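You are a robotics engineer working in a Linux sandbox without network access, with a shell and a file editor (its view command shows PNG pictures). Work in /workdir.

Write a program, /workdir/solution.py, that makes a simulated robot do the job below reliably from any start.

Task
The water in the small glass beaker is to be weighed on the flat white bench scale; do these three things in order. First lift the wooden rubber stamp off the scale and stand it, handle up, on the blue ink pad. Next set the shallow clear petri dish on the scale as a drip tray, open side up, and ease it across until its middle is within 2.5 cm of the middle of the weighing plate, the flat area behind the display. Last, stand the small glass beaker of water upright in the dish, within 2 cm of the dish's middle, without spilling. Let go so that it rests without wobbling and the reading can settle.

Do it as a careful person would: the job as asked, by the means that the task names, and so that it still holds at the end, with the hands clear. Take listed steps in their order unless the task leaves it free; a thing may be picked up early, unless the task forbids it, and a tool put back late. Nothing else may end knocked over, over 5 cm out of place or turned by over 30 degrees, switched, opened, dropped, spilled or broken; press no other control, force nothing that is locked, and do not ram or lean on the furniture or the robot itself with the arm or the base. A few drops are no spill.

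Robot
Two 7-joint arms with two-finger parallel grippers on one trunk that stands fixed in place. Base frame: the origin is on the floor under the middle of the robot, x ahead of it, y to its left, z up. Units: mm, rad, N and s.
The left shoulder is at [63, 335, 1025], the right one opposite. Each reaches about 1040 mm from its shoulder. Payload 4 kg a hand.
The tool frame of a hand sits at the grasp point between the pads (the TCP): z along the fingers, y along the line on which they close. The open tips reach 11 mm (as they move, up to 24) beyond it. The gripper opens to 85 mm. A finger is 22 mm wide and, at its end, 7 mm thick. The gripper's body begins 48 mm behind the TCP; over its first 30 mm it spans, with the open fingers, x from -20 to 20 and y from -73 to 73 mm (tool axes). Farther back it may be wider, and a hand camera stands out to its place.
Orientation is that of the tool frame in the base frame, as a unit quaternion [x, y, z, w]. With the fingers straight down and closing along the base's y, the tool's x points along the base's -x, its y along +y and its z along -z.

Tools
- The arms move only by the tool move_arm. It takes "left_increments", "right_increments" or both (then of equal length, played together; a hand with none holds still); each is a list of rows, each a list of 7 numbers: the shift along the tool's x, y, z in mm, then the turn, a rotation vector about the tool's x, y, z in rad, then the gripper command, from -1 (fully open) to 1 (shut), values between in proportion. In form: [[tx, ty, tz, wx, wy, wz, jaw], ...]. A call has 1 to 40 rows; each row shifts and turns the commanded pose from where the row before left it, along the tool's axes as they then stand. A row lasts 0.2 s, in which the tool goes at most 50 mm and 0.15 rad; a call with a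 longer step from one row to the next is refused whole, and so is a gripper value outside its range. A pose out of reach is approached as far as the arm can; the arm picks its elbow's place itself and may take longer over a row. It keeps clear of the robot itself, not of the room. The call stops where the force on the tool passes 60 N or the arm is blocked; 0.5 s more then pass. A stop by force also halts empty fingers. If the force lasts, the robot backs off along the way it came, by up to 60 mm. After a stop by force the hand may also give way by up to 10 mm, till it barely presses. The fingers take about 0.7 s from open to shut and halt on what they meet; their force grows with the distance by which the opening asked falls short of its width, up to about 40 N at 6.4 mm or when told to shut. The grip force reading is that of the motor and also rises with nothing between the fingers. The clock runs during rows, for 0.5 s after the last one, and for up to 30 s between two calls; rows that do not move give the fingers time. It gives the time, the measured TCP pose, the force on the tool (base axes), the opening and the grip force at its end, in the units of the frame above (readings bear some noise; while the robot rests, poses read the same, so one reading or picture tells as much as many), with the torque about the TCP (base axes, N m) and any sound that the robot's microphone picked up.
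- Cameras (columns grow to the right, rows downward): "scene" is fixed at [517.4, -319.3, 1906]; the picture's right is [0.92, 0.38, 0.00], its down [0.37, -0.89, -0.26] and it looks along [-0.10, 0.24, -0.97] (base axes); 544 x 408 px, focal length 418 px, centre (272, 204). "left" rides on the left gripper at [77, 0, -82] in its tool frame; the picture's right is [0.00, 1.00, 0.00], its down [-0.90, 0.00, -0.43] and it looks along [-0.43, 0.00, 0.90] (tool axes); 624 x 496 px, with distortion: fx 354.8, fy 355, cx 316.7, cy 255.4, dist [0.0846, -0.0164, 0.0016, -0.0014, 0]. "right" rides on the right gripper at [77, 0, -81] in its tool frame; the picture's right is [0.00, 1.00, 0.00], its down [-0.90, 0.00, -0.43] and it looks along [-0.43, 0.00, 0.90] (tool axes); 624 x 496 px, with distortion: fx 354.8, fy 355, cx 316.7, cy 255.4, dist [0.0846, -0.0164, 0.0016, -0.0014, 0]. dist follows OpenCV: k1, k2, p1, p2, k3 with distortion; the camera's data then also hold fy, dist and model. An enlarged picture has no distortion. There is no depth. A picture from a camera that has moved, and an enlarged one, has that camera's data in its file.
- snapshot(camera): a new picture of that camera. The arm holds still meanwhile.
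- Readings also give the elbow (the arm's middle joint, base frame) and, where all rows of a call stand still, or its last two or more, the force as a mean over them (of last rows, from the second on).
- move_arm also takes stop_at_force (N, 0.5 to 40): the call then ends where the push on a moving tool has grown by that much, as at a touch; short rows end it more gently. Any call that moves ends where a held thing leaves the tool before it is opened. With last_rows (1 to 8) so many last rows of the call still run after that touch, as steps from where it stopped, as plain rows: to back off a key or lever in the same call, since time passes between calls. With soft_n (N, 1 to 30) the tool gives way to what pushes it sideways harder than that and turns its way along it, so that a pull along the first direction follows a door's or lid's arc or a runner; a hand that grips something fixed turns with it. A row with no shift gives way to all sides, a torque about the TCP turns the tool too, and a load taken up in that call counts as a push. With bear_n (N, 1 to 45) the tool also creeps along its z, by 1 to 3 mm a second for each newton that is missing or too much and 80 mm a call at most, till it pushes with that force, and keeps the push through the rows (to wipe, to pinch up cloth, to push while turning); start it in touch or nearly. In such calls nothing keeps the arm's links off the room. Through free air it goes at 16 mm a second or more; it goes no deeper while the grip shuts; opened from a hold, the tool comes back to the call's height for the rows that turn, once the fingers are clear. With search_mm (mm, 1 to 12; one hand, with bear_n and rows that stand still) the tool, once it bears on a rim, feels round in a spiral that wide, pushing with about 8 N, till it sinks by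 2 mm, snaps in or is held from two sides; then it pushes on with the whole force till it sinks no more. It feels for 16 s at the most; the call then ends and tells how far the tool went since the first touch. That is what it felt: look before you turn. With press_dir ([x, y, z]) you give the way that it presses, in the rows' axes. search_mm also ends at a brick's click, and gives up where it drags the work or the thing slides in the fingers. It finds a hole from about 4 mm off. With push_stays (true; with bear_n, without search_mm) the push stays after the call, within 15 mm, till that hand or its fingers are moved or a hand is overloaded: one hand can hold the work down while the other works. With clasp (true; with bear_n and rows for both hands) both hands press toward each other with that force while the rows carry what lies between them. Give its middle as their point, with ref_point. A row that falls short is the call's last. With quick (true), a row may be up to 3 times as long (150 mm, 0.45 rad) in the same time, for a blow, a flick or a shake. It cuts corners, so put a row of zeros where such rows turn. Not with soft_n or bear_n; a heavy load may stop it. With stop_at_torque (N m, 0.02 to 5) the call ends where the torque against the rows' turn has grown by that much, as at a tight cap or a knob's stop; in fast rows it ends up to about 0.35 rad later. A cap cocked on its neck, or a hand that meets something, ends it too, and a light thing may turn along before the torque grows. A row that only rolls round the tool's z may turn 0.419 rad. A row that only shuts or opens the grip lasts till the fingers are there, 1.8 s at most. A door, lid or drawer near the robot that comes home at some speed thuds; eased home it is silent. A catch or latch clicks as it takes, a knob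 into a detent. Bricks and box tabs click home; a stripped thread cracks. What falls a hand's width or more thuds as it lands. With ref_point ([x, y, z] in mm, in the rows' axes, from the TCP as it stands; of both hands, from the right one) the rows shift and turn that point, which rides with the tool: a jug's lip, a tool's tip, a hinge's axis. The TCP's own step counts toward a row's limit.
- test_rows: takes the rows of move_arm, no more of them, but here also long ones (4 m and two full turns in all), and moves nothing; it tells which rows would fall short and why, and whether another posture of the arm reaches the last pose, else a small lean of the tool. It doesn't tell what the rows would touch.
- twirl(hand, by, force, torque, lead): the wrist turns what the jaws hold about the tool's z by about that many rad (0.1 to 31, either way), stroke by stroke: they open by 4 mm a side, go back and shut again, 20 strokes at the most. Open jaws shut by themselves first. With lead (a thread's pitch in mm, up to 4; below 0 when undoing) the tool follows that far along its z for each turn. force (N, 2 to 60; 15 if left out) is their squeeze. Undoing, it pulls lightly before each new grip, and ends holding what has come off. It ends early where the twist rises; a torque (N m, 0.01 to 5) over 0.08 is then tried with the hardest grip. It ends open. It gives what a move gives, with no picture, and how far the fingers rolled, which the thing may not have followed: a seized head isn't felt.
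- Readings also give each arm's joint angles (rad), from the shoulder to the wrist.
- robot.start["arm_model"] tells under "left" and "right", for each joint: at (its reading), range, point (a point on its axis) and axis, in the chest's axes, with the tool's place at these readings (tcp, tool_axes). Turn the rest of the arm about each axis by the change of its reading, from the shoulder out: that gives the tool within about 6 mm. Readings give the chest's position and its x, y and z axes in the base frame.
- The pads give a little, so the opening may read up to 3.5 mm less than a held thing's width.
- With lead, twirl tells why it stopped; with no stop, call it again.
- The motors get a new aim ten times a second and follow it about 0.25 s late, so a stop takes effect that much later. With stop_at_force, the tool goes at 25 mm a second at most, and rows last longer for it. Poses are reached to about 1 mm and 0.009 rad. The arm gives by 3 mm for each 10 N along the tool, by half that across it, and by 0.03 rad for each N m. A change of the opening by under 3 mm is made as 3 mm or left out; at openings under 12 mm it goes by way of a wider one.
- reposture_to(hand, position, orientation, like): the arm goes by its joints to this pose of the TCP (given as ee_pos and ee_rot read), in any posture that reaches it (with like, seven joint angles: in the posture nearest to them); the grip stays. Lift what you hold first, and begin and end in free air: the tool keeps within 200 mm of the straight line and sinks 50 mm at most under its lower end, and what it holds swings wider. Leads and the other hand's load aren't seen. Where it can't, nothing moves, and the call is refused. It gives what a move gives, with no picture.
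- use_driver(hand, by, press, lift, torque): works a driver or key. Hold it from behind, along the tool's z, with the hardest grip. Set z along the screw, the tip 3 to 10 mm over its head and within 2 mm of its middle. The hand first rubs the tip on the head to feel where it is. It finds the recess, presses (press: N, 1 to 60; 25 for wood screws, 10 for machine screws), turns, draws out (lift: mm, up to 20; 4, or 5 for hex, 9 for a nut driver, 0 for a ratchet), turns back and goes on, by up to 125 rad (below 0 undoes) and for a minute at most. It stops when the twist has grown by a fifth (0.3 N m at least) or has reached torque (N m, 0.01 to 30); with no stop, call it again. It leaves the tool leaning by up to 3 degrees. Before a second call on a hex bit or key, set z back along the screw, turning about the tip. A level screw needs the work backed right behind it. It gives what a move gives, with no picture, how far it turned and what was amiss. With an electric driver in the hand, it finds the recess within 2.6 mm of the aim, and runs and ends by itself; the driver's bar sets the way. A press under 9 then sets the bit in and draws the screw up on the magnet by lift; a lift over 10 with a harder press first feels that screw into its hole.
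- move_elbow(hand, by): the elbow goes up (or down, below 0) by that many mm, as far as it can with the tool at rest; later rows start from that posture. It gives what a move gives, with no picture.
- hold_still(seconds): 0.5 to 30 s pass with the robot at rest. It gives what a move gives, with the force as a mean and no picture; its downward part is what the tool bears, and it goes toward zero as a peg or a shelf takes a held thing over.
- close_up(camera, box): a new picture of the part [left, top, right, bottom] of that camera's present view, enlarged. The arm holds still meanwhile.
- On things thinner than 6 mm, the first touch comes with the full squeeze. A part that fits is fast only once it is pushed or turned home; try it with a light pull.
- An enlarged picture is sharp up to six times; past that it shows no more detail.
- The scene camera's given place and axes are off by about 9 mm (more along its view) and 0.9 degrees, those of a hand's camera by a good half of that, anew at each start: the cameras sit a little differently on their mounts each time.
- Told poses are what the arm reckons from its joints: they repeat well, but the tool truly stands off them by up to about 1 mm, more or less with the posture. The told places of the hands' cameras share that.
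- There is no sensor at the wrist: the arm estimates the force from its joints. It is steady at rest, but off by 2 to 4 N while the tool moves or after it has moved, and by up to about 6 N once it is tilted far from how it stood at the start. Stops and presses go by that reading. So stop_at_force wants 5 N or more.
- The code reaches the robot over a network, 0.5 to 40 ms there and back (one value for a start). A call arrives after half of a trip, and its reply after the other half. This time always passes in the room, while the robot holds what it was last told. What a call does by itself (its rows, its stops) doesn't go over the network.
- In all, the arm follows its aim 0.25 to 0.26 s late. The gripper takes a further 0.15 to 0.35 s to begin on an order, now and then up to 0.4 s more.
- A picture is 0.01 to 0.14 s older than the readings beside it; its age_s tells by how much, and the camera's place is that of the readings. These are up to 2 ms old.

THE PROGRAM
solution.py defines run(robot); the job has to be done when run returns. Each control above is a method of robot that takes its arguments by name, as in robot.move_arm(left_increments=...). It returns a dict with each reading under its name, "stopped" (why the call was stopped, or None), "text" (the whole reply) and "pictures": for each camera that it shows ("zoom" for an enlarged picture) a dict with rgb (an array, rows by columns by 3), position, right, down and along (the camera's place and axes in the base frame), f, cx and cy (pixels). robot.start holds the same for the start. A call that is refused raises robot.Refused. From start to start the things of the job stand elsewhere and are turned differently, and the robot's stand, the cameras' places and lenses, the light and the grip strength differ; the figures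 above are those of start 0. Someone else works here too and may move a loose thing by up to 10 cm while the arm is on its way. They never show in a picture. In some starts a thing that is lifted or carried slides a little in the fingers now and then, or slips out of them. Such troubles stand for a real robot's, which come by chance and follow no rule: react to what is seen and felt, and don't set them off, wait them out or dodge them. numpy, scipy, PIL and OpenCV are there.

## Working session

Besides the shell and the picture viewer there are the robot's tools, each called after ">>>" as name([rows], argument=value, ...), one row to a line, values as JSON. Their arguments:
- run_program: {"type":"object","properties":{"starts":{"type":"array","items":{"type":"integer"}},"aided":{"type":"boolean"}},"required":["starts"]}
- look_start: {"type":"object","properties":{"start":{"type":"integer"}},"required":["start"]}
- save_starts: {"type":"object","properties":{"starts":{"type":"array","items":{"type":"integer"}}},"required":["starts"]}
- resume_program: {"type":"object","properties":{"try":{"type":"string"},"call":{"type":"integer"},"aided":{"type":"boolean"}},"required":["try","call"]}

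Start 0 reads:
time: 0.0
left_ee_pos: [341.4, 158.3, 1237.8]
left_ee_rot: [0.0, 1.0, 0.0, 0.0]
left_wrist_force: [0.0, 0.0, 0.0]
left_wrist_torque: [0.0, 0.0, 0.0]
left_finger_gap: 85.1
left_grip_force: 0.1
left_joint angles: [0.487, 0.079, -0.065, 1.157, 0.005, 1.906, 2.592]
left_elbow: [92.1, 319.0, 1444.0]
right_ee_pos: [416.5, -194.9, 1162.1]
right_ee_rot: [0.0, 1.0, 0.0, 0.0]
right_wrist_force: [0.0, 0.0, 0.0]
right_wrist_torque: [0.0, 0.0, 0.0]
right_finger_gap: 85.1
right_grip_force: 0.0
right_joint angles: [-0.232, 0.239, -0.798, 1.286, 0.171, 1.684, 2.609]
right_elbow: [151.0, -359.0, 1435.0]
chest position: [-0.1, 0.0, 1025.0]
chest axes: [[1.0, 0.0, 0.0], [0.0, 1.0, 0.0], [0.0, 0.0, 1.0]]
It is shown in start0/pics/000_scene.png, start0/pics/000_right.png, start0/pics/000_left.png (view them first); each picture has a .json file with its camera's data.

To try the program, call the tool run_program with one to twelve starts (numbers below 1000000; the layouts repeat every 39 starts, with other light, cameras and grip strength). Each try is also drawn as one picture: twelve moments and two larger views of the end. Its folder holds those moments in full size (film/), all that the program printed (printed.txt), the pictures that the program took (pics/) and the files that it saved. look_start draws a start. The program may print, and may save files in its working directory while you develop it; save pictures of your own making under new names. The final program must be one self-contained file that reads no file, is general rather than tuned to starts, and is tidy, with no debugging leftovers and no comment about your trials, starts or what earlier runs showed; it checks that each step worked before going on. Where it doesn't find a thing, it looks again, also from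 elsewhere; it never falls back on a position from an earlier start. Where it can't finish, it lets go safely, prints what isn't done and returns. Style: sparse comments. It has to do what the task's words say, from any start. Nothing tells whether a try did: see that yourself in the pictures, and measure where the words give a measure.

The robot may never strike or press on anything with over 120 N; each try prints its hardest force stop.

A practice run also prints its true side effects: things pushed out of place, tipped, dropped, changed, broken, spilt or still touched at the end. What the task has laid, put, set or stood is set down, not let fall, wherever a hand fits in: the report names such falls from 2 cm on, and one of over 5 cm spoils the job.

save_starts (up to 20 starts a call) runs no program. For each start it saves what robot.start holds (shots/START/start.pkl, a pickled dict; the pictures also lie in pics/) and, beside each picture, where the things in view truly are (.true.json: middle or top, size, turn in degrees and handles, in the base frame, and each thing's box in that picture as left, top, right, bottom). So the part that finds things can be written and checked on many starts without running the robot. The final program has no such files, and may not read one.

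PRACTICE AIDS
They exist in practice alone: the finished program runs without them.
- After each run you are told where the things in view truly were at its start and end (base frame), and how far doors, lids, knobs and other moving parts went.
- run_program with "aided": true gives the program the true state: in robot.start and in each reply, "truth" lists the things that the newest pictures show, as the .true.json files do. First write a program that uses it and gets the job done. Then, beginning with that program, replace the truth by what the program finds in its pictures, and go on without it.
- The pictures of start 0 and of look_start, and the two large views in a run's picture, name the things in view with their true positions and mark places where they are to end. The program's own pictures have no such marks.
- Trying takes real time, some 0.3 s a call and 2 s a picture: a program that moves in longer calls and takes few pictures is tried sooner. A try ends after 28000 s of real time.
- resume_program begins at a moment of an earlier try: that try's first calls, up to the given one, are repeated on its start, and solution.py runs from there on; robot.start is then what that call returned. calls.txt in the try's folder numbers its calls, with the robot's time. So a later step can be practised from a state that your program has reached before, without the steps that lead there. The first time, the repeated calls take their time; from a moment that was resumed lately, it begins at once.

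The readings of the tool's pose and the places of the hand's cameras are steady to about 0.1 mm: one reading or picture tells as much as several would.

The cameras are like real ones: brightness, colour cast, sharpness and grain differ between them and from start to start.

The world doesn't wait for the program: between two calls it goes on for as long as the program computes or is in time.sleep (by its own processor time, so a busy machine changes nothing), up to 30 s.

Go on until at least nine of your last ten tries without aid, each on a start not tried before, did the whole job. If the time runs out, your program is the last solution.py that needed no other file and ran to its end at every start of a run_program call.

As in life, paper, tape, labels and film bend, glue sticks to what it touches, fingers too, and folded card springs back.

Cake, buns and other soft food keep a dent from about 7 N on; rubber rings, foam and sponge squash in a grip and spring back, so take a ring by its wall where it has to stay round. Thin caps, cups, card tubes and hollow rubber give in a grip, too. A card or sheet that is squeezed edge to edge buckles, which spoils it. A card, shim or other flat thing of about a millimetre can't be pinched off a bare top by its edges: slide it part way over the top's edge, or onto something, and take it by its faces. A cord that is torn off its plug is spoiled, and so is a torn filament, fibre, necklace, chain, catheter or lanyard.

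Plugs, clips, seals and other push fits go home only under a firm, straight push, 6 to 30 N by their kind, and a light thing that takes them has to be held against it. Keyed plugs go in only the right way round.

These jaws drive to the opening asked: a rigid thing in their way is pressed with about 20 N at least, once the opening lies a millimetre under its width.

```bash
cd /workdir; ls -laR . | head -50; cat start0/pics/*.json; nproc; free -g; python3 -c "import cv2, scipy, numpy; print(cv2.__version__, scipy.__version__, numpy.__version__)"; pip list 2>/dev/null | head -80
```

```text
.:
total 16
drwxr-xr-x  4 agent agent 4096 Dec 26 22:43 .
drwxr-xr-x 22 root  root  4096 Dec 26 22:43 ..
drwxr-xr-x  2 agent agent 4096 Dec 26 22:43 pics
drwxr-xr-x  3 agent agent 4096 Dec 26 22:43 start0

./pics:
total 8
drwxr-xr-x 2 agent agent 4096 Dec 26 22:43 .
drwxr-xr-x 4 agent agent 4096 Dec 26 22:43 ..

./start0:
total 12
drwxr-xr-x 3 agent agent 4096 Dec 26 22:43 .
drwxr-xr-x 4 agent agent 4096 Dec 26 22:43 ..
drwxr-xr-x 2 agent agent 4096 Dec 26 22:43 pics

./start0/pics:
total 1216
drwxr-xr-x 2 agent agent   4096 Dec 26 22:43 .
drwxr-xr-x 3 agent agent   4096 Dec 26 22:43 ..
-rw-r--r-- 1 agent agent    272 Jan  1  1970 000_left.json
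-rw-r--r-- 1 agent agent 435059 Jan  1  1970 000_left.png
-rw-r--r-- 1 agent agent    274 Jan  1  1970 000_right.json
-rw-r--r-- 1 agent agent 474330 Jan  1  1970 000_right.png
-rw-r--r-- 1 agent agent    196 Jan  1  1970 000_scene.json
-rw-r--r-- 1 agent agent 308041 Jan  1  1970 000_scene.png
{"position": [264.7, 158.2, 1319.5], "right": [-0.0013, 1.0, -0.0001], "down": [0.902, 0.0013, 0.4316], "along": [0.4316, 0.0005, -0.9021], "f": 354.8, "cx": 316.7, "cy": 255.4, "fy": 355.0, "dist": [0.0846, -0.0164, 0.0016, -0.0014, 0], "model": "radial", "age_s": 0.028}{"position": [340.5, -195.2, 1244.1], "right": [-0.0009, 1.0, -0.0002], "down": [0.9018, 0.0009, 0.4321], "along": [0.4321, 0.0002, -0.9018], "f": 354.8, "cx": 316.7, "cy": 255.4, "fy": 355.0, "dist": [0.0846, -0.0164, 0.0016, -0.0014, 0], "model": "radial", "age_s": 0.029}{"position": [517.4, -319.3, 1906.0], "right": [0.9239, 0.3827, 0.0], "down": [0.3701, -0.8933, -0.2552], "along": [-0.0977, 0.2358, -0.9669], "f": 417.5, "cx": 272.0, "cy": 204.0, "age_s": 0.045}2
               total        used        free      shared  buff/cache   available
Mem:               3           0           3           0           0           3
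Swap:              0           0           0
4.12.0 1.16.1 2.3.5
```

View /workdir/start0/pics/000_scene.png

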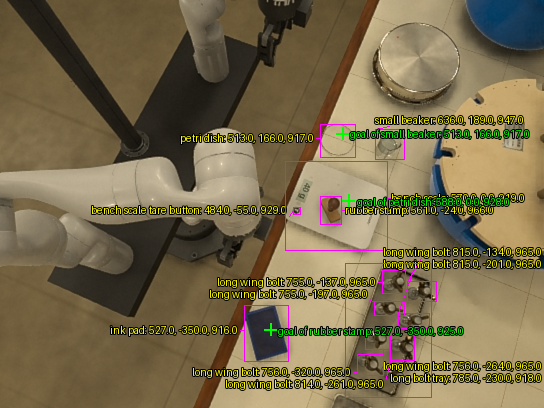

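View /workdir/start0/pics/000_right.png

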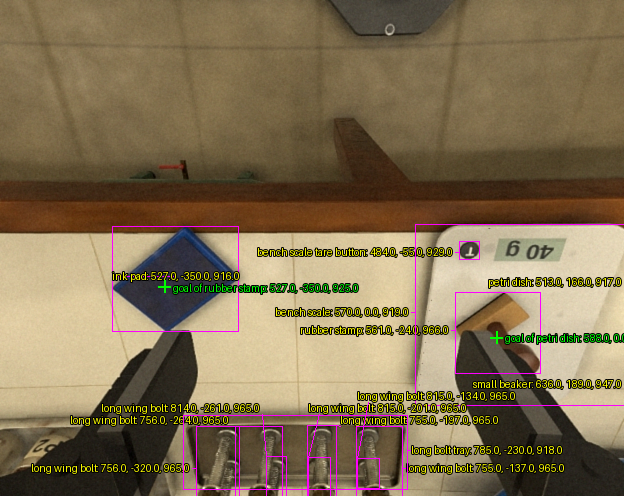

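View /workdir/start0/pics/000_left.png

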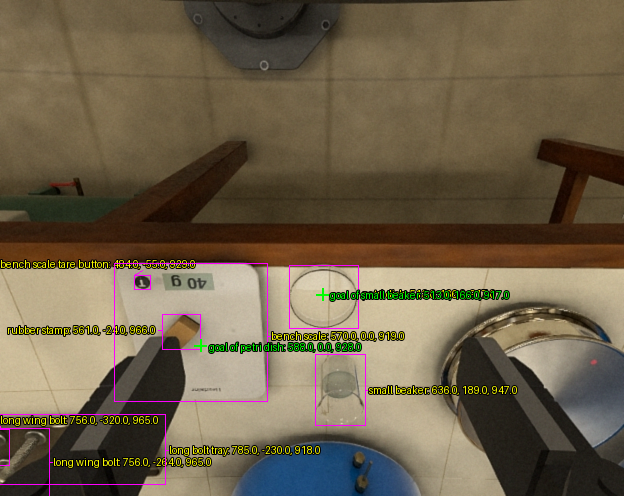

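>>> save_starts(starts=[0,1,2,3,4,5,6,7,8,9,10,11,12,13,14,15,16,17,18,19])

```text
shots/0: start.pkl, pics/000_scene.true.json, pics/000_right.true.json, pics/000_left.true.json
shots/1: start.pkl, pics/000_scene.true.json, pics/000_right.true.json, pics/000_left.true.json
shots/2: start.pkl, pics/000_scene.true.json, pics/000_right.true.json, pics/000_left.true.json
shots/3: start.pkl, pics/000_scene.true.json, pics/000_right.true.json, pics/000_left.true.json
shots/4: start.pkl, pics/000_scene.true.json, pics/000_right.true.json, pics/000_left.true.json
shots/5: start.pkl, pics/000_scene.true.json, pics/000_right.true.json, pics/000_left.true.json
shots/6: start.pkl, pics/000_scene.true.json, pics/000_right.true.json, pics/000_left.true.json
shots/7: start.pkl, pics/000_scene.true.json, pics/000_right.true.json, pics/000_left.true.json
shots/8: start.pkl, pics/000_scene.true.json, pics/000_right.true.json, pics/000_left.true.json
shots/9: start.pkl, pics/000_scene.true.json, pics/000_right.true.json, pics/000_left.true.json
shots/10: start.pkl, pics/000_scene.true.json, pics/000_right.true.json, pics/000_left.true.json
shots/11: start.pkl, pics/000_scene.true.json, pics/000_right.true.json, pics/000_left.true.json
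shots/12: start.pkl, pics/000_scene.true.json, pics/000_right.true.json, pics/000_left.true.json
shots/13: start.pkl, pics/000_scene.true.json, pics/000_right.true.json, pics/000_left.true.json
shots/14: start.pkl, pics/000_scene.true.json, pics/000_right.true.json, pics/000_left.true.json
shots/15: start.pkl, pics/000_scene.true.json, pics/000_right.true.json, pics/000_left.true.json
shots/16: start.pkl, pics/000_scene.true.json, pics/000_right.true.json, pics/000_left.true.json
shots/17: start.pkl, pics/000_scene.true.json, pics/000_right.true.json, pics/000_left.true.json
shots/18: start.pkl, pics/000_scene.true.json, pics/000_right.true.json, pics/000_left.true.json
shots/19: start.pkl, pics/000_scene.true.json, pics/000_right.true.json, pics/000_left.true.json
```

```bash
cd /workdir; ls shots/0 shots/0/pics; cat shots/0/pics/000_scene.true.json; echo; python3 -c "
import pickle
d=pickle.load(open('shots/0/start.pkl','rb'))
for k,v in d.items():
    if k=='pictures':
        for c,p in v.items():
            print(c,{a:(b if a!='rgb' else b.shape) for a,b in p.items()})
    else: print(k,repr(v))
"
```

```text
shots/0:
pics
start.pkl

shots/0/pics:
000_left.json
000_left.png
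000_left.true.json
000_right.json
000_right.png
000_right.true.json
000_scene.json
000_scene.png
000_scene.true.json
{"time_s": 0.0, "things": [{"name": "rubber stamp", "centre": [561.0, -24.0, 966.0], "size": [62.0, 30.0, 77.0], "yaw": 137.0, "tilt": 0, "foot_top_z": [928.0, 1005.0], "box": [320, 196, 341, 224]}, {"name": "ink pad", "centre": [527.0, -350.0, 916.0], "size": [110.0, 75.0, 12.0], "yaw": -52.0, "tilt": 0, "foot_top_z": [910.0, 922.0], "box": [244, 305, 288, 361]}, {"name": "petri dish", "centre": [513.0, 166.0, 917.0], "size": [88.0, 88.0, 14.0], "yaw": 57.0, "tilt": 0, "foot_top_z": [910.0, 924.0], "box": [320, 124, 355, 157]}, {"name": "bench scale pan", "top": [588.0, 0.0, 928.0], "size": [146.0, 140.0], "yaw": -90.0}, {"name": "small beaker", "centre": [636.0, 189.0, 947.0], "size": [57.0, 56.0, 73.0], "yaw": 8.0, "tilt": 0, "foot_top_z": [910.0, 983.0], "box": [375, 129, 404, 159]}, {"name": "bench scale tare button", "centre": [484.0, -55.0, 929.0], "handles": [[484.0, -55.0, 931.0]], "moves": "slides", "axis": [0.0, 0.0, -1.0], "now": -0.0, "shut_open": [0.0, 2.0], "box": [293, 207, 300, 214]}, {"name": "bench scale", "centre": [570.0, 0.0, 919.0], "size": [170.0, 220.0, 18.0], "yaw": -90.0, "tilt": 0, "foot_top_z": [910.0, 928.0], "box": [285, 161, 387, 250]}, {"name": "long wing bolt", "centre": [755.0, -197.0, 965.0], "size": [49.0, 31.0, 102.0], "yaw": 4.0, "tilt": 0, "foot_top_z": [914.0, 1016.0], "box": [374, 301, 404, 315]}, {"name": "long wing bolt", "centre": [755.0, -137.0, 965.0], "size": [49.0, 31.0, 102.0], "yaw": -70.0, "tilt": 0, "foot_top_z": [914.0, 1016.0], "box": [382, 270, 405, 293]}, {"name": "long wing bolt", "centre": [756.0, -264.0, 965.0], "size": [49.0, 31.0, 102.0], "yaw": 78.0, "tilt": 0, "foot_top_z": [914.0, 1016.0], "box":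 [365, 327, 389, 349]}, {"name": "long wing bolt", "centre": [756.0, -320.0, 965.0], "size": [49.0, 31.0, 102.0], "yaw": 152.0, "tilt": 0, "foot_top_z": [914.0, 1016.0], "box": [357, 354, 383, 375]}, {"name": "long wing bolt", "centre": [815.0, -201.0, 965.0], "size": [49.0, 31.0, 102.0], "yaw": 41.0, "tilt": 0, "foot_top_z": [914.0, 1016.0], "box": [398, 313, 429, 328]}, {"name": "long bolt tray", "centre": [785.0, -230.0, 918.0], "size": [278.0, 120.0, 16.0], "yaw": -90.0, "tilt": 0, "foot_top_z": [910.0, 926.0], "box": [345, 263, 431, 397]}, {"name": "long wing bolt", "centre": [815.0, -134.0, 965.0], "size": [49.0, 31.0, 102.0], "yaw": -33.0, "tilt": 0, "foot_top_z": [914.0, 1016.0], "box": [407, 281, 436, 301]}, {"name": "long wing bolt", "centre": [814.0, -261.0, 965.0], "size": [49.0, 31.0, 102.0], "yaw": 115.0, "tilt": 0, "foot_top_z": [914.0, 1016.0], "box": [390, 335, 414, 360]}]}
stopped None
text 'time: 0.0\nleft_ee_pos: [341.4, 158.3, 1237.8]\nleft_ee_rot: [0.0, 1.0, 0.0, 0.0]\nleft_wrist_force: [0.0, 0.0, 0.0]\nleft_wrist_torque: [0.0, 0.0, 0.0]\nleft_finger_gap: 85.1\nleft_grip_force: 0.1\nleft_joint angles: [0.487, 0.079, -0.065, 1.157, 0.005, 1.906, 2.592]\nleft_elbow: [92.1, 319.0, 1444.0]\nright_ee_pos: [416.5, -194.9, 1162.1]\nright_ee_rot: [0.0, 1.0, 0.0, 0.0]\nright_wrist_force: [0.0, 0.0, 0.0]\nright_wrist_torque: [0.0, 0.0, 0.0]\nright_finger_gap: 85.1\nright_grip_force: 0.0\nright_joint angles: [-0.232, 0.239, -0.798, 1.286, 0.171, 1.684, 2.609]\nright_elbow: [151.0, -359.0, 1435.0]\nchest position: [-0.1, 0.0, 1025.0]\nchest axes: [[1.0, 0.0, 0.0], [0.0, 1.0, 0.0], [0.0, 0.0, 1.0]]'
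time 0.0
left_ee_pos [341.4, 158.3, 1237.8]
left_ee_rot [0.0, 1.0, 0.0, 0.0]
left_wrist_force [0.0, 0.0, 0.0]
left_wrist_torque [0.0, 0.0, 0.0]
left_finger_gap 85.1
left_grip_force 0.1
left_joint angles [0.487, 0.079, -0.065, 1.157, 0.005, 1.906, 2.592]
left_elbow [92.1, 319.0, 1444.0]
right_ee_pos [416.5, -194.9, 1162.1]
right_ee_rot [0.0, 1.0, 0.0, 0.0]
right_wrist_force [0.0, 0.0, 0.0]
right_wrist_torque [0.0, 0.0, 0.0]
right_finger_gap 85.1
right_grip_force 0.0
right_joint angles [-0.232, 0.239, -0.798, 1.286, 0.171, 1.684, 2.609]
right_elbow [151.0, -359.0, 1435.0]
chest position [-0.1, 0.0, 1025.0]
chest axes [[1.0, 0.0, 0.0], [0.0, 1.0, 0.0], [0.0, 0.0, 1.0]]
scene {'position': array([ 517.4, -319.3, 1906. ]), 'right': array([0.9239, 0.3827, 0.    ]), 'down': array([ 0.3701, -0.8933, -0.2552]), 'along': array([-0.0977,  0.2358, -0.9669]), 'f': 417.5, 'cx': 272.0, 'cy': 204.0, 'age_s': 0.045, 'rgb': (408, 544, 3)}
right {'position': array([ 340.5, -195.2, 1244.1]), 'right': array([-9.e-04,  1.e+00, -2.e-04]), 'down': array([9.018e-01, 9.000e-04, 4.321e-01]), 'along': array([ 4.321e-01,  2.000e-04, -9.018e-01]), 'f': 354.8, 'cx': 316.7, 'cy': 255.4, 'fy': 355.0, 'dist': array([ 0.0846, -0.0164,  0.0016, -0.0014,  0.    ]), 'model': 'radial', 'age_s': 0.029, 'rgb': (496, 624, 3)}
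left {'position': array([ 264.7,  158.2, 1319.5]), 'right': array([-1.3e-03,  1.0e+00, -1.0e-04]), 'down': array([0.902 , 0.0013, 0.4316]), 'along': array([ 4.316e-01,  5.000e-04, -9.021e-01]), 'f': 354.8, 'cx': 316.7, 'cy': 255.4, 'fy': 355.0, 'dist': array([ 0.0846, -0.0164,  0.0016, -0.0014,  0.    ]), 'model': 'radial', 'age_s': 0.028, 'rgb': (496, 624, 3)}
arm_model {'left': {'at': [0.48747, 0.07941, -0.06458, 1.15715, 0.00559, 1.9052, 2.59129], 'range': [[-3.05433, 3.05433], [-2.19911, 2.19911], [-3.05433, 3.05433], [0.03491, 2.53073], [-3.05433, 3.05433], [-2.04204, 2.04204], [-3.05433, 3.05433]], 'point': [[60.0, 330.0, -128.4], [62.5, 334.7, 0.0], [80.2, 332.6, 209.7], [91.6, 319.3, 419.5], [256.1, 211.0, 487.9], [341.3, 158.5, 522.7], [341.3, 158.4, 355.2]], 'axis': [[0.0, 0.0, -1.0], [0.4684, 0.8835, 0.0], [0.07, -0.0371, 0.9969], [0.5242, 0.8516, -0.0051], [0.8053, -0.4938, 0.3283], [0.5227, 0.8525, 0.0001], [0.0001, 0.0001, -1.0]], 'slides': [False, False, False, False, False, False, False], 'tcp': [341.3, 158.4, 213.2], 'tool_axes': [[-1.0, -0.0003, -0.0001], [-0.0003, 1.0, 0.0001], [0.0001, 0.0001, -1.0]]}, 'right': {'at': [-0.23161, 0.23841, -0.79762, 1.28666, 0.17104, 1.68442, 2.60944], 'range': [[-3.05433, 3.05433], [-2.19911, 2.19911], [-3.05433, 3.05433], [0.03491, 2.53073], [-3.05433, 3.05433], [-2.04204, 2.04204], [-3.05433, 3.05433]], 'point': [[60.0, -330.0, -128.4], [58.8, -335.2, 0.0], [105.7, -352.8, 204.4], [150.7, -358.9, 409.9], [325.9, -248.5, 434.8], [416.5, -195.0, 446.9], [416.5, -194.8, 279.4]], 'axis': [[0.0, 0.0, 1.0], [0.2295, 0.9733, 0.0], [-0.2299, 0.0542, -0.9717], [-0.5166, 0.8394, 0.169], [-0.8562, -0.504, -0.114], [-0.5072, 0.8618, -0.0001], [-0.0006, -0.0002, 1.0]], 'slides': [False, False, False, False, False, False, False],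 'tcp': [416.6, -194.8, 137.4], 'tool_axes': [[-1.0, 0.0001, -0.0006], [0.0001, 1.0, 0.0002], [0.0006, 0.0002, -1.0]]}}
```

>>> save_starts(starts=[20,21,22,23,24,25,26,27,28,29,30,31,32,33,34,35,36,37,38])

```text
shots/20: start.pkl, pics/000_scene.true.json, pics/000_right.true.json, pics/000_left.true.json
shots/21: start.pkl, pics/000_scene.true.json, pics/000_right.true.json, pics/000_left.true.json
shots/22: start.pkl, pics/000_scene.true.json, pics/000_right.true.json, pics/000_left.true.json
shots/23: start.pkl, pics/000_scene.true.json, pics/000_right.true.json, pics/000_left.true.json
shots/24: start.pkl, pics/000_scene.true.json, pics/000_right.true.json, pics/000_left.true.json
shots/25: start.pkl, pics/000_scene.true.json, pics/000_right.true.json, pics/000_left.true.json
shots/26: start.pkl, pics/000_scene.true.json, pics/000_right.true.json, pics/000_left.true.json
shots/27: start.pkl, pics/000_scene.true.json, pics/000_right.true.json, pics/000_left.true.json
shots/28: start.pkl, pics/000_scene.true.json, pics/000_right.true.json, pics/000_left.true.json
shots/29: start.pkl, pics/000_scene.true.json, pics/000_right.true.json, pics/000_left.true.json
shots/30: start.pkl, pics/000_scene.true.json, pics/000_right.true.json, pics/000_left.true.json
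shots/31: start.pkl, pics/000_scene.true.json, pics/000_right.true.json, pics/000_left.true.json
shots/32: start.pkl, pics/000_scene.true.json, pics/000_right.true.json, pics/000_left.true.json
shots/33: start.pkl, pics/000_scene.true.json, pics/000_right.true.json, pics/000_left.true.json
shots/34: start.pkl, pics/000_scene.true.json, pics/000_right.true.json, pics/000_left.true.json
shots/35: start.pkl, pics/000_scene.true.json, pics/000_right.true.json, pics/000_left.true.json
shots/36: start.pkl, pics/000_scene.true.json, pics/000_right.true.json, pics/000_left.true.json
shots/37: start.pkl, pics/000_scene.true.json, pics/000_right.true.json, pics/000_left.true.json
shots/38: start.pkl, pics/000_scene.true.json, pics/000_right.true.json, pics/000_left.true.json
```

```bash
cd /workdir; cat > summ.py <<'E'
import pickle,json,sys,numpy as np,glob
def truth(s):
    T={}
    for c in ['scene','left','right']:
        for t in json.load(open(f'shots/{s}/pics/000_{c}.true.json'))['things']:
            T.setdefault(t['name'],t)
    return T
if __name__=='__main__':
  for s in map(int,sys.argv[1:]):
    d=pickle.load(open(f'shots/{s}/start.pkl','rb'))
    T=truth(s)
    print(s,'L',d['left_ee_pos'],'R',d['right_ee_pos'],'chest',d['chest position'],'cam',d['pictures']['scene']['position'],d['pictures']['scene']['f'],d['pictures']['scene']['rgb'].shape, d['pictures']['left']['f'])
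    for n in ['rubber stamp','ink pad','petri dish','small beaker','bench scale','bench scale pan']:
        t=T.get(n)
        if t: print('    ',n,t.get('centre',t.get('top')),t['size'],t['yaw'])
        else: print('    ',n,'MISSING')
    print('     others',[ (n,t.get('centre')) for n,t in T.items() if n not in ['rubber stamp','ink pad','petri dish','small beaker','bench scale','bench scale pan','bench scale tare button']])
E
python3 summ.py $(seq 0 19)
```

```text
0 L [341.4, 158.3, 1237.8] R [416.5, -194.9, 1162.1] chest [-0.1, 0.0, 1025.0] cam [ 517.4 -319.3 1906. ] 417.5 (408, 544, 3) 354.8
     rubber stamp [561.0, -24.0, 966.0] [62.0, 30.0, 77.0] 137.0
     ink pad [527.0, -350.0, 916.0] [110.0, 75.0, 12.0] -52.0
     petri dish [513.0, 166.0, 917.0] [88.0, 88.0, 14.0] 57.0
     small beaker [636.0, 189.0, 947.0] [57.0, 56.0, 73.0] 8.0
     bench scale [570.0, 0.0, 919.0] [170.0, 220.0, 18.0] -90.0
     bench scale pan [588.0, 0.0, 928.0] [146.0, 140.0] -90.0
     others [('long wing bolt', [755.0, -197.0, 965.0]), ('long bolt tray', [785.0, -230.0, 918.0])]
1 L [341.5, 158.2, 1199.2] R [353.5, -128.0, 1161.8] chest [0.0, -0.1, 1024.9] cam [ 413.  -200.  1844.9] 485.7 (408, 544, 3) 354.8
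     rubber stamp [647.0, 19.0, 966.0] [62.0, 30.0, 77.0] 149.0
     ink pad [575.0, -196.0, 916.0] [110.0, 75.0, 12.0] 29.0
     petri dish [570.0, 190.0, 917.0] [88.0, 88.0, 14.0] -90.0
     small beaker [687.0, 172.0, 947.0] [57.0, 56.0, 73.0] -71.0
     bench scale [620.0, 0.0, 919.0] [170.0, 220.0, 18.0] -90.0
     bench scale pan [638.0, 0.0, 928.0] [146.0, 140.0] -90.0
     others []
2 L [346.9, 144.7, 1171.1] R [428.9, -165.6, 1117.9] chest [0.1, -0.2, 1024.6] cam [ 448.5 -171.1 1852.2] 455.3 (408, 544, 3) 354.8
     rubber stamp [641.0, -96.0, 966.0] [62.0, 30.0, 77.0] -69.0
     ink pad [565.0, -336.0, 916.0] [110.0, 75.0, 12.0] 143.0
     petri dish [567.0, 122.0, 917.0] [88.0, 88.0, 14.0] -67.0
     small beaker [682.0, 123.0, 947.0] [57.0, 56.0, 73.0] 158.0
     bench scale [620.0, -50.0, 919.0] [170.0, 220.0, 18.0] -90.0
     bench scale pan [638.0, -50.0, 928.0] [146.0, 140.0] -90.0
     others [('long wing bolt', [805.0, -187.0, 965.0])]
3 L [340.6, 158.6, 1201.1] R [365.7, -88.7, 1165.0] chest [-0.1, -0.0, 1024.6] cam [ 584.   197.5 1889.7] 391.5 (408, 544, 3) 354.8
     rubber stamp [573.0, 51.0, 966.0] [62.0, 30.0, 77.0] 174.0
     ink pad [558.0, -352.0, 916.0] [110.0, 75.0, 12.0] 152.0
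     petri dish [551.0, 273.0, 917.0] [88.0, 88.0, 14.0] -62.0
     small beaker [708.0, 185.0, 947.0] [57.0, 56.0, 73.0] -83.0
     bench scale [620.0, 50.0, 919.0] [170.0, 220.0, 18.0] -90.0
     bench scale pan [638.0, 50.0, 928.0] [146.0, 140.0] -90.0
     others []
4 L [407.5, 213.6, 1142.8] R [345.0, -149.5, 1186.5] chest [0.0, 0.0, 1025.0] cam [ 585.5   52.  1834.3] 430.8 (408, 544, 3) 354.8
     rubber stamp [609.0, -104.0, 966.0] [62.0, 30.0, 77.0] -35.0
     ink pad [507.0, -311.0, 916.0] [110.0, 75.0, 12.0] 75.0
     petri dish [502.0, 147.0, 917.0] [88.0, 88.0, 14.0] -158.0
     small beaker [628.0, 129.0, 947.0] [57.0, 56.0, 73.0] -55.0
     bench scale [570.0, -50.0, 919.0] [170.0, 220.0, 18.0] -90.0
     bench scale pan [588.0, -50.0, 928.0] [146.0, 140.0] -90.0
     others [('sieve lid', [630.0, 394.0, 972.0]), ('test sieve', [630.0, 394.0, 944.0]), ('sieve pan', [630.0, 394.0, 920.0])]
5 L [375.7, 265.4, 1125.4] R [369.1, -73.1, 1160.7] chest [0.0, -0.2, 1024.8] cam [ 609.4   79.1 1886.7] 467.4 (408, 544, 3) 354.8
     rubber stamp [626.0, 83.0, 966.0] [62.0, 30.0, 77.0] -147.0
     ink pad [729.0, -228.0, 916.0] [110.0, 75.0, 12.0] -8.0
     petri dish [627.0, 221.0, 917.0] [88.0, 88.0, 14.0] -149.0
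     small beaker [745.0, 220.0, 947.0] [57.0, 56.0, 73.0] -56.0
     bench scale [670.0, 50.0, 919.0] [170.0, 220.0, 18.0] -90.0
     bench scale pan [688.0, 50.0, 928.0] [146.0, 140.0] -90.0
     others [('sieve lid', [730.0, 494.0, 972.0])]
6 L [392.7, 239.0, 1113.4] R [426.6, -172.0, 1092.6] chest [0.0, 0.2, 1024.5] cam [ 689.7   10.5 1907.2] 477.0 (408, 544, 3) 354.8
     rubber stamp [630.0, -10.0, 966.0] [62.0, 30.0, 77.0] -22.0
     ink pad [715.0, -321.0, 916.0] [110.0, 75.0, 12.0] 88.0
     petri dish [644.0, 212.0, 917.0] [88.0, 88.0, 14.0] 70.0
     small beaker [745.0, 256.0, 947.0] [57.0, 56.0, 73.0] -8.0
     bench scale [670.0, 0.0, 919.0] [170.0, 220.0, 18.0] -90.0
     bench scale pan [688.0, 0.0, 928.0] [146.0, 140.0] -90.0
     others [('sieve lid', [730.0, 444.0, 972.0]), ('test sieve', [730.0, 444.0, 944.0]), ('sieve pan', [730.0, 444.0, 920.0]), ('long wing bolt', [855.0, -197.0, 965.0])]
7 L [356.9, 118.5, 1185.7] R [426.4, -171.6, 1092.1] chest [-0.0, -0.0, 1024.7] cam [ 425.3 -272.6 1855.4] 551.0 (408, 544, 3) 354.8
     rubber stamp [551.0, -23.0, 966.0] [62.0, 30.0, 77.0] 54.0
     ink pad [656.0, -289.0, 916.0] [110.0, 75.0, 12.0] -89.0
     petri dish [535.0, 107.0, 917.0] [88.0, 88.0, 14.0] -109.0
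     small beaker [646.0, 166.0, 947.0] [57.0, 56.0, 73.0] 89.0
     bench scale [570.0, -50.0, 919.0] [170.0, 220.0, 18.0] -90.0
     bench scale pan [588.0, -50.0, 928.0] [146.0, 140.0] -90.0
     others [('long wing bolt', [755.0, -187.0, 965.0]), ('long bolt tray', [785.0, -280.0, 918.0]), ('sieve lid', [630.0, 394.0, 972.0])]
8 L [410.9, 207.2, 1121.9] R [365.1, -90.1, 1160.7] chest [-0.0, 0.1, 1024.9] cam [ 483.6 -220.1 1922.5] 384.4 (408, 544, 3) 354.8
     rubber stamp [611.0, 18.0, 968.0] [62.0, 30.0, 77.0] 178.0
     ink pad [674.0, -379.0, 916.0] [110.0, 75.0, 12.0] -18.0
     petri dish [639.0, 211.0, 917.0] [88.0, 88.0, 14.0] 108.0
     small beaker [765.0, 279.0, 947.0] [57.0, 56.0, 73.0] -83.0
     bench scale [670.0, 50.0, 919.0] [170.0, 220.0, 18.0] -90.0
     bench scale pan [688.0, 50.0, 928.0] [146.0, 140.0] -90.0
     others []
9 L [377.3, 263.0, 1161.9] R [368.6, -74.7, 1161.8] chest [-0.1, -0.1, 1024.7] cam [ 350.8  175.7 1850.2] 560.5 (408, 544, 3) 354.8
     rubber stamp [564.0, -10.0, 966.0] [62.0, 30.0, 77.0] 55.0
     ink pad [526.0, -173.0, 916.0] [110.0, 75.0, 12.0] 57.0
     petri dish [547.0, 177.0, 917.0] [88.0, 88.0, 14.0] -70.0
     small beaker [672.0, 245.0, 947.0] [57.0, 56.0, 73.0] 10.0
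     bench scale [570.0, 0.0, 919.0] [170.0, 220.0, 18.0] -90.0
     bench scale pan [588.0, 0.0, 928.0] [146.0, 140.0] -90.0
     others [('sieve lid', [630.0, 444.0, 972.0]), ('test sieve', [630.0, 444.0, 944.0]), ('sieve pan', [630.0, 444.0, 920.0]), ('long wing bolt', [755.0, -137.0, 965.0])]
10 L [382.5, 254.7, 1176.5] R [368.8, -77.1, 1133.1] chest [-0.1, -0.0, 1024.6] cam [ 810.1   96.6 1801.7] 445.8 (408, 544, 3) 354.8
     rubber stamp [695.0, -2.0, 966.0] [62.0, 30.0, 77.0] 117.0
     ink pad [581.0, -260.0, 916.0] [110.0, 75.0, 12.0] -14.0
     petri dish [552.0, 221.0, 917.0] [88.0, 88.0, 14.0] -160.0
     small beaker [711.0, 240.0, 947.0] [57.0, 56.0, 73.0] -38.0
     bench scale [620.0, 0.0, 919.0] [170.0, 220.0, 18.0] -90.0
     bench scale pan [638.0, 0.0, 928.0] [146.0, 140.0] -90.0
     others [('sieve lid', [680.0, 444.0, 972.0]), ('test sieve', [680.0, 444.0, 944.0]), ('sieve pan', [680.0, 444.0, 920.0])]
11 L [413.6, 200.5, 1152.5] R [357.8, -116.3, 1145.2] chest [0.0, -0.1, 1024.8] cam [ 555.9  -17.9 1836. ] 525.5 (408, 544, 3) 354.8
     rubber stamp [511.0, 32.0, 966.0] [62.0, 30.0, 77.0] -4.0
     ink pad [501.0, -201.0, 916.0] [110.0, 75.0, 12.0] 63.0
     petri dish [514.0, 217.0, 917.0] [88.0, 88.0, 14.0] 176.0
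     small beaker [651.0, 167.0, 947.0] [57.0, 56.0, 73.0] -21.0
     bench scale [570.0, 0.0, 919.0] [170.0, 220.0, 18.0] -90.0
     bench scale pan [588.0, 0.0, 928.0] [146.0, 140.0] -90.0
     others [('sieve lid', [630.0, 444.0, 972.0]), ('test sieve', [630.0, 444.0, 944.0]), ('sieve pan', [630.0, 444.0, 920.0]), ('long wing bolt', [755.0, -137.0, 965.0])]
12 L [354.2, 126.3, 1161.9] R [350.0, -139.1, 1162.4] chest [-0.0, -0.1, 1024.7] cam [ 630.1  -46.  1877.5] 536.8 (408, 544, 3) 354.8
     rubber stamp [577.0, -33.0, 966.0] [62.0, 30.0, 77.0] -148.0
     ink pad [495.0, -307.0, 916.0] [110.0, 75.0, 12.0] -1.0
     petri dish [503.0, 159.0, 917.0] [88.0, 88.0, 14.0] 24.0
     small beaker [612.0, 170.0, 947.0] [57.0, 56.0, 73.0] 173.0
     bench scale [570.0, -50.0, 919.0] [170.0, 220.0, 18.0] -90.0
     bench scale pan [588.0, -50.0, 928.0] [146.0, 140.0] -90.0
     others [('sieve lid', [630.0, 394.0, 972.0]), ('test sieve', [630.0, 394.0, 944.0])]
13 L [410.9, 206.5, 1126.1] R [353.2, -130.6, 1185.9] chest [-0.0, -0.0, 1024.8] cam [ 842.8 -163.5 1782.4] 472.4 (408, 544, 3) 354.8
     rubber stamp [630.0, 6.0, 966.0] [62.0, 30.0, 77.0] -113.0
     ink pad [637.0, -215.0, 916.0] [110.0, 75.0, 12.0] 33.0
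     petri dish [604.0, 169.0, 917.0] [88.0, 88.0, 14.0] 62.0
     small beaker [755.0, 229.0, 947.0] [57.0, 56.0, 73.0] 22.0
     bench scale [670.0, 0.0, 919.0] [170.0, 220.0, 18.0] -90.0
     bench scale pan [688.0, 0.0, 928.0] [146.0, 140.0] -90.0
     others [('sieve lid', [730.0, 444.0, 972.0]), ('test sieve', [730.0, 444.0, 944.0])]
14 L [345.8, 148.2, 1210.8] R [432.3, -154.6, 1092.0] chest [0.1, -0.1, 1024.7] cam [ 572.4 -186.9 1874. ] 471.6 (408, 544, 3) 354.8
     rubber stamp [560.0, 37.0, 966.0] [62.0, 30.0, 77.0] -114.0
     ink pad [499.0, -349.0, 916.0] [110.0, 75.0, 12.0] -173.0
     petri dish [503.0, 200.0, 917.0] [88.0, 88.0, 14.0] -113.0
     small beaker [641.0, 182.0, 947.0] [57.0, 56.0, 73.0] 118.0
     bench scale [570.0, 0.0, 919.0] [170.0, 220.0, 18.0] -90.0
     bench scale pan [588.0, 0.0, 928.0] [146.0, 140.0] -90.0
     others [('long wing bolt', [755.0, -137.0, 965.0]), ('long bolt tray', [785.0, -230.0, 918.0])]
15 L [353.3, 128.8, 1161.9] R [344.5, -151.2, 1162.0] chest [0.0, 0.1, 1024.8] cam [ 766.8   60.1 1862.5] 514.8 (408, 544, 3) 354.8
     rubber stamp [565.0, -34.0, 966.0] [62.0, 30.0, 77.0] -133.0
     ink pad [596.0, -307.0, 916.0] [110.0, 75.0, 12.0] -115.0
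     petri dish [539.0, 153.0, 917.0] [88.0, 88.0, 14.0] 104.0
     small beaker [670.0, 113.0, 947.0] [57.0, 56.0, 73.0] 98.0
     bench scale [570.0, -50.0, 919.0] [170.0, 220.0, 18.0] -90.0
     bench scale pan [588.0, -50.0, 928.0] [146.0, 140.0] -90.0
     others [('sieve lid', [630.0, 394.0, 972.0]), ('test sieve', [630.0, 394.0, 944.0])]
16 L [415.4, 197.1, 1164.1] R [359.8, -109.2, 1187.3] chest [-0.1, -0.0, 1024.9] cam [ 688.1  -90.  1861.8] 560.5 (408, 544, 3) 354.8
     rubber stamp [587.0, -42.0, 966.0] [62.0, 30.0, 77.0] 20.0
     ink pad [554.0, -340.0, 916.0] [110.0, 75.0, 12.0] 152.0
     petri dish [504.0, 176.0, 917.0] [88.0, 88.0, 14.0] -97.0
     small beaker [612.0, 153.0, 947.0] [57.0, 56.0, 73.0] 84.0
     bench scale [570.0, 0.0, 919.0] [170.0, 220.0, 18.0] -90.0
     bench scale pan [588.0, 0.0, 928.0] [146.0, 140.0] -90.0
     others [('sieve lid', [630.0, 444.0, 972.0]), ('test sieve', [630.0, 444.0, 944.0]), ('sieve pan', [630.0, 444.0, 920.0])]
17 L [399.0, 228.5, 1173.1] R [436.4, -145.5, 1121.5] chest [-0.0, -0.1, 1024.9] cam [ 496.   -49.1 1912.1] 385.1 (408, 544, 3) 354.8
     rubber stamp [597.0, 10.0, 966.0] [62.0, 30.0, 77.0] 54.0
     ink pad [650.0, -277.0, 916.0] [110.0, 75.0, 12.0] 12.0
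     petri dish [574.0, 280.0, 917.0] [88.0, 88.0, 14.0] 14.0
     small beaker [714.0, 236.0, 947.0] [57.0, 56.0, 73.0] 85.0
     bench scale [620.0, 50.0, 919.0] [170.0, 220.0, 18.0] -90.0
     bench scale pan [638.0, 50.0, 928.0] [146.0, 140.0] -90.0
     others [('long wing bolt', [805.0, -148.0, 965.0]), ('sieve lid', [680.0, 494.0, 972.0])]
18 L [369.2, 273.2, 1174.2] R [444.3, -119.4, 1091.8] chest [-0.1, -0.1, 1025.0] cam [ 418.1  103.8 1866.8] 464.2 (408, 544, 3) 354.8
     rubber stamp [603.0, 3.0, 966.0] [62.0, 30.0, 77.0] -130.0
     ink pad [589.0, -160.0, 916.0] [110.0, 75.0, 12.0] 118.0
     petri dish [520.0, 240.0, 917.0] [88.0, 88.0, 14.0] -90.0
     small beaker [639.0, 289.0, 947.0] [57.0, 56.0, 73.0] 102.0
     bench scale [570.0, 50.0, 919.0] [170.0, 220.0, 18.0] -90.0
     bench scale pan [588.0, 50.0, 928.0] [146.0, 140.0] -90.0
     others [('long wing bolt', [755.0, -148.0, 965.0]), ('long bolt tray', [785.0, -180.0, 918.0]), ('sieve lid', [630.0, 494.0, 972.0])]
19 L [403.9, 219.0, 1117.9] R [369.6, -71.0, 1189.5] chest [0.0, 0.2, 1024.8] cam [ 4.4350e+02 -5.0000e-01  1.8496e+03] 546.3 (408, 544, 3) 354.8
     rubber stamp [683.0, 22.0, 966.0] [62.0, 30.0, 77.0] 171.0
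     ink pad [610.0, -236.0, 916.0] [110.0, 75.0, 12.0] 52.0
     petri dish [634.0, 212.0, 917.0] [88.0, 88.0, 14.0] -142.0
     small beaker [772.0, 253.0, 947.0] [57.0, 56.0, 73.0] -78.0
     bench scale [670.0, 0.0, 919.0] [170.0, 220.0, 18.0] -90.0
     bench scale pan [688.0, 0.0, 928.0] [146.0, 140.0] -90.0
     others [('sieve lid', [730.0, 444.0, 972.0]), ('test sieve', [730.0, 444.0, 944.0]), ('sieve pan', [730.0, 444.0, 920.0])]
```

```bash
cd /workdir; python3 summ.py $(seq 20 38) | grep -v others | grep -v "scale pan"; cat > mont.py <<'E'
import sys,cv2,numpy as np
def mont(files,cols,out,w=None,labels=None):
    ims=[cv2.imread(f) if isinstance(f,str) else f for f in files]
    if w: ims=[cv2.resize(i,(w,int(i.shape[0]*w/i.shape[1])),interpolation=cv2.INTER_AREA if w<i.shape[1] else cv2.INTER_CUBIC) for i in ims]
    H=max(i.shape[0] for i in ims);W=max(i.shape[1] for i in ims)
    rows=(len(ims)+cols-1)//cols
    M=np.zeros((rows*H,cols*W,3),np.uint8)
    for k,i in enumerate(ims):
        i=i.copy()
        if labels: cv2.putText(i,str(labels[k]),(4,16),cv2.FONT_HERSHEY_SIMPLEX,0.55,(0,255,255),2)
        M[k//cols*H:k//cols*H+i.shape[0],k%cols*W:k%cols*W+i.shape[1]]=i
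    cv2.imwrite(out,M)
E
mkdir -p v; python3 -c "
from mont import *
mont([f'shots/{s}/pics/000_scene.png' for s in range(12)],4,'v/a.png',labels=list(range(12)))
mont([f'shots/{s}/pics/000_left.png' for s in range(12)],4,'v/b.png',w=500,labels=list(range(12)))
"
```

```text
20 L [432.4, 154.9, 1092.2] R [431.1, -160.5, 1092.4] chest [-0.1, -0.1, 1024.8] cam [ 671.3 -144.6 1810.4] 464.3 (408, 544, 3) 354.8
     rubber stamp [580.0, -98.0, 966.0] [62.0, 30.0, 77.0] -27.0
     ink pad [528.0, -254.0, 916.0] [110.0, 75.0, 12.0] -66.0
     petri dish [528.0, 167.0, 917.0] [88.0, 88.0, 14.0] -40.0
     small beaker [666.0, 131.0, 947.0] [57.0, 56.0, 73.0] 178.0
     bench scale [570.0, -50.0, 919.0] [170.0, 220.0, 18.0] -90.0
21 L [325.5, 188.8, 1201.9] R [436.4, -145.6, 1136.3] chest [-0.1, 0.1, 1024.8] cam [ 761.1  163.2 1846.7] 525.1 (408, 544, 3) 354.8
     rubber stamp [754.0, 52.0, 966.0] [62.0, 30.0, 77.0] -143.0
     ink pad [586.0, -226.0, 916.0] [110.0, 75.0, 12.0] 121.0
     petri dish [606.0, 275.0, 917.0] [88.0, 88.0, 14.0] 49.0
     small beaker [759.0, 218.0, 947.0] [57.0, 56.0, 73.0] 115.0
     bench scale [670.0, 50.0, 919.0] [170.0, 220.0, 18.0] -90.0
22 L [335.1, 171.6, 1221.8] R [428.7, -166.8, 1134.1] chest [0.0, 0.0, 1024.5] cam [ 752.  -271.5 1893.7] 433.9 (408, 544, 3) 354.8
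     rubber stamp [647.0, -28.0, 966.0] [62.0, 30.0, 77.0] -125.0
     ink pad [597.0, -411.0, 916.0] [110.0, 75.0, 12.0] 117.0
     petri dish [507.0, 178.0, 917.0] [88.0, 88.0, 14.0] 163.0
     small beaker [654.0, 240.0, 947.0] [57.0, 56.0, 73.0] 67.0
     bench scale [570.0, 0.0, 919.0] [170.0, 220.0, 18.0] -90.0
23 L [411.7, 204.8, 1150.0] R [360.3, -108.7, 1190.3] chest [-0.1, -0.1, 1024.8] cam [ 633.9   38.9 1805.2] 462.8 (408, 544, 3) 354.8
     rubber stamp [653.0, -27.0, 966.0] [62.0, 30.0, 77.0] 84.0
     ink pad [512.0, -245.0, 916.0] [110.0, 75.0, 12.0] 142.0
     petri dish [542.0, 120.0, 917.0] [88.0, 88.0, 14.0] -10.0
     small beaker [644.0, 119.0, 947.0] [57.0, 56.0, 73.0] -84.0
     bench scale [570.0, -50.0, 919.0] [170.0, 220.0, 18.0] -90.0
24 L [313.1, 209.9, 1214.8] R [358.2, -114.6, 1194.4] chest [0.1, -0.0, 1024.8] cam [ 578.9 -224.2 1857.4] 429.5 (408, 544, 3) 354.8
     rubber stamp [665.0, 36.0, 966.0] [62.0, 30.0, 77.0] 178.0
     ink pad [679.0, -224.0, 916.0] [110.0, 75.0, 12.0] 106.0
     petri dish [574.0, 205.0, 917.0] [88.0, 88.0, 14.0] 163.0
     small beaker [697.0, 161.0, 947.0] [57.0, 56.0, 73.0] -71.0
     bench scale [620.0, 0.0, 919.0] [170.0, 220.0, 18.0] -90.0
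25 L [433.6, 153.7, 1092.3] R [347.5, -145.5, 1193.2] chest [0.2, -0.3, 1024.9] cam [ 708.8  -25.3 1836.4] 560.5 (408, 544, 3) 354.8
     rubber stamp [550.0, -100.0, 966.0] [62.0, 30.0, 77.0] 62.0
     ink pad [612.0, -235.0, 916.0] [110.0, 75.0, 12.0] -44.0
     petri dish [519.0, 156.0, 917.0] [88.0, 88.0, 14.0] -162.0
     small beaker [621.0, 136.0, 947.0] [57.0, 56.0, 73.0] 179.0
     bench scale [570.0, -50.0, 919.0] [170.0, 220.0, 18.0] -90.0
26 L [394.5, 237.8, 1123.8] R [367.3, -80.8, 1172.8] chest [0.1, 0.1, 1024.7] cam [ 415.3  -27.  1905. ] 361.2 (408, 544, 3) 354.8
     rubber stamp [552.0, 1.0, 966.0] [62.0, 30.0, 77.0] -62.0
     ink pad [541.0, -383.0, 916.0] [110.0, 75.0, 12.0] -148.0
     petri dish [552.0, 226.0, 917.0] [88.0, 88.0, 14.0] -92.0
     small beaker [668.0, 229.0, 947.0] [57.0, 56.0, 73.0] -94.0
     bench scale [570.0, 0.0, 919.0] [170.0, 220.0, 18.0] -90.0
27 L [408.9, 210.1, 1155.6] R [451.0, -89.4, 1092.1] chest [0.0, 0.0, 1024.8] cam [ 325.2  -36.  1911.3] 519.7 (408, 544, 3) 354.8
     rubber stamp [524.0, 34.0, 966.0] [62.0, 30.0, 77.0] -96.0
     ink pad [576.0, -354.0, 916.0] [110.0, 75.0, 12.0] -50.0
     petri dish [541.0, 201.0, 917.0] [88.0, 88.0, 14.0] -7.0
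     small beaker [641.0, 243.0, 947.0] [57.0, 56.0, 73.0] 91.0
     bench scale [570.0, 50.0, 919.0] [170.0, 220.0, 18.0] -90.0
28 L [426.3, 172.5, 1153.6] R [351.2, -134.9, 1186.4] chest [-0.0, 0.0, 1024.8] cam [ 412.8 -175.8 1923.6] 473.5 (408, 544, 3) 354.8
     rubber stamp [603.0, 5.0, 966.0] [62.0, 30.0, 77.0] -160.0
     ink pad [580.0, -457.0, 916.0] [110.0, 75.0, 12.0] -40.0
     petri dish [580.0, 170.0, 917.0] [88.0, 88.0, 14.0] -132.0
     small beaker [697.0, 130.0, 947.0] [57.0, 56.0, 73.0] 130.0
     bench scale [620.0, -50.0, 919.0] [170.0, 220.0, 18.0] -90.0
29 L [349.0, 141.2, 1159.9] R [442.2, -126.8, 1116.1] chest [0.0, 0.0, 1024.8] cam [ 3.4730e+02 -1.9000e+00  1.9234e+03] 371.8 (408, 544, 3) 354.8
     rubber stamp [632.0, -11.0, 966.0] [62.0, 30.0, 77.0] 59.0
     ink pad [583.0, -396.0, 916.0] [110.0, 75.0, 12.0] 166.0
     petri dish [505.0, 213.0, 917.0] [88.0, 88.0, 14.0] 132.0
     small beaker [667.0, 154.0, 947.0] [57.0, 56.0, 73.0] -6.0
     bench scale [570.0, 0.0, 919.0] [170.0, 220.0, 18.0] -90.0
30 L [382.7, 256.0, 1185.9] R [370.7, -65.1, 1148.4] chest [0.2, 0.0, 1024.7] cam [ 519.1   53.3 1857.2] 396.1 (408, 544, 3) 354.8
     rubber stamp [670.0, 62.0, 966.0] [62.0, 30.0, 77.0] -21.0
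     ink pad [537.0, -232.0, 916.0] [110.0, 75.0, 12.0] 38.0
     petri dish [569.0, 219.0, 917.0] [88.0, 88.0, 14.0] 139.0
     small beaker [685.0, 222.0, 947.0] [57.0, 56.0, 73.0] -60.0
     bench scale [620.0, 0.0, 919.0] [170.0, 220.0, 18.0] -90.0
31 L [337.4, 167.6, 1197.0] R [360.0, -110.8, 1162.0] chest [-0.2, 0.1, 1024.9] cam [ 562.9   43.6 1947.9] 451.9 (408, 544, 3) 354.8
     rubber stamp [645.0, -24.0, 966.0] [62.0, 30.0, 77.0] 66.0
     ink pad [596.0, -389.0, 916.0] [110.0, 75.0, 12.0] -116.0
     petri dish [554.0, 177.0, 917.0] [88.0, 88.0, 14.0] -57.0
     small beaker [692.0, 119.0, 947.0] [57.0, 56.0, 73.0] 129.0
     bench scale [620.0, -50.0, 919.0] [170.0, 220.0, 18.0] -90.0
32 L [332.0, 176.2, 1213.8] R [427.8, -168.7, 1118.0] chest [-0.1, 0.2, 1024.8] cam [ 702.2 -164.1 1868.3] 470.1 (408, 544, 3) 354.8
     rubber stamp [691.0, 68.0, 966.0] [62.0, 30.0, 77.0] 157.0
     ink pad [588.0, -310.0, 916.0] [110.0, 75.0, 12.0] 129.0
     petri dish [554.0, 223.0, 917.0] [88.0, 88.0, 14.0] 114.0
     small beaker [676.0, 183.0, 947.0] [57.0, 56.0, 73.0] -169.0
     bench scale [620.0, 50.0, 919.0] [170.0, 220.0, 18.0] -90.0
33 L [385.7, 249.6, 1147.3] R [355.9, -121.2, 1164.1] chest [-0.0, 0.1, 1024.9] cam [ 677.5  194.8 1816.2] 482.9 (408, 544, 3) 354.8
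     rubber stamp [575.0, 45.0, 966.0] [62.0, 30.0, 77.0] 132.0
     ink pad [633.0, -213.0, 916.0] [110.0, 75.0, 12.0] 85.0
     petri dish [577.0, 223.0, 917.0] [88.0, 88.0, 14.0] 79.0
     small beaker [705.0, 148.0, 947.0] [57.0, 56.0, 73.0] -104.0
     bench scale [620.0, 0.0, 919.0] [170.0, 220.0, 18.0] -90.0
34 L [402.0, 223.7, 1137.3] R [356.1, -119.4, 1187.2] chest [-0.0, 0.1, 1024.7] cam [ 795.6   56.4 1824.5] 492.0 (408, 544, 3) 354.8
     rubber stamp [576.0, -29.0, 966.0] [62.0, 30.0, 77.0] -25.0
     ink pad [607.0, -272.0, 916.0] [110.0, 75.0, 12.0] -46.0
     petri dish [588.0, 205.0, 917.0] [88.0, 88.0, 14.0] -21.0
     small beaker [712.0, 148.0, 947.0] [57.0, 56.0, 73.0] -127.0
     bench scale [620.0, 0.0, 919.0] [170.0, 220.0, 18.0] -90.0
35 L [333.2, 174.7, 1208.5] R [348.5, -140.8, 1172.3] chest [-0.2, 0.1, 1024.8] cam [ 586.1 -373.4 1884.6] 366.3 (408, 544, 3) 354.8
     rubber stamp [640.0, 19.0, 966.0] [62.0, 30.0, 77.0] -171.0
     ink pad [548.0, -415.0, 916.0] [110.0, 75.0, 12.0] -101.0
     petri dish [505.0, 222.0, 917.0] [88.0, 88.0, 14.0] 18.0
     small beaker [627.0, 238.0, 947.0] [57.0, 56.0, 73.0] -58.0
     bench scale [570.0, 0.0, 919.0] [170.0, 220.0, 18.0] -90.0
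36 L [384.9, 250.7, 1177.8] R [349.8, -139.4, 1172.2] chest [0.1, 0.0, 1024.7] cam [ 750.9   32.9 1835.3] 560.5 (408, 544, 3) 354.8
     rubber stamp [607.0, 35.0, 966.0] [62.0, 30.0, 77.0] -147.0
     ink pad [647.0, -191.0, 916.0] [110.0, 75.0, 12.0] 115.0
     petri dish [581.0, 162.0, 917.0] [88.0, 88.0, 14.0] 115.0
     small beaker [685.0, 248.0, 947.0] [57.0, 56.0, 73.0] -101.0
     bench scale [620.0, 0.0, 919.0] [170.0, 220.0, 18.0] -90.0
37 L [333.3, 174.2, 1234.7] R [366.0, -87.2, 1162.1] chest [0.1, -0.1, 1024.7] cam [ 581.8   14.8 1942.4] 422.7 (408, 544, 3) 354.8
     rubber stamp [568.0, 8.0, 966.0] [62.0, 30.0, 77.0] -51.0
     ink pad [511.0, -368.0, 916.0] [110.0, 75.0, 12.0] -101.0
     petri dish [520.0, 190.0, 917.0] [88.0, 88.0, 14.0] -90.0
     small beaker [638.0, 236.0, 947.0] [57.0, 56.0, 73.0] -55.0
     bench scale [570.0, 0.0, 919.0] [170.0, 220.0, 18.0] -90.0
38 L [355.0, 127.0, 1151.1] R [414.9, -197.8, 1148.7] chest [-0.2, -0.2, 1024.7] cam [ 438.2  -75.8 1926.9] 448.5 (408, 544, 3) 354.8
     rubber stamp [601.0, -27.0, 966.0] [62.0, 30.0, 77.0] 138.0
     ink pad [641.0, -374.0, 916.0] [110.0, 75.0, 12.0] 42.0
     petri dish [559.0, 97.0, 917.0] [88.0, 88.0, 14.0] 173.0
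     small beaker [602.0, 199.0, 947.0] [57.0, 56.0, 73.0] -105.0
     bench scale [620.0, -50.0, 919.0] [170.0, 220.0, 18.0] -90.0
```

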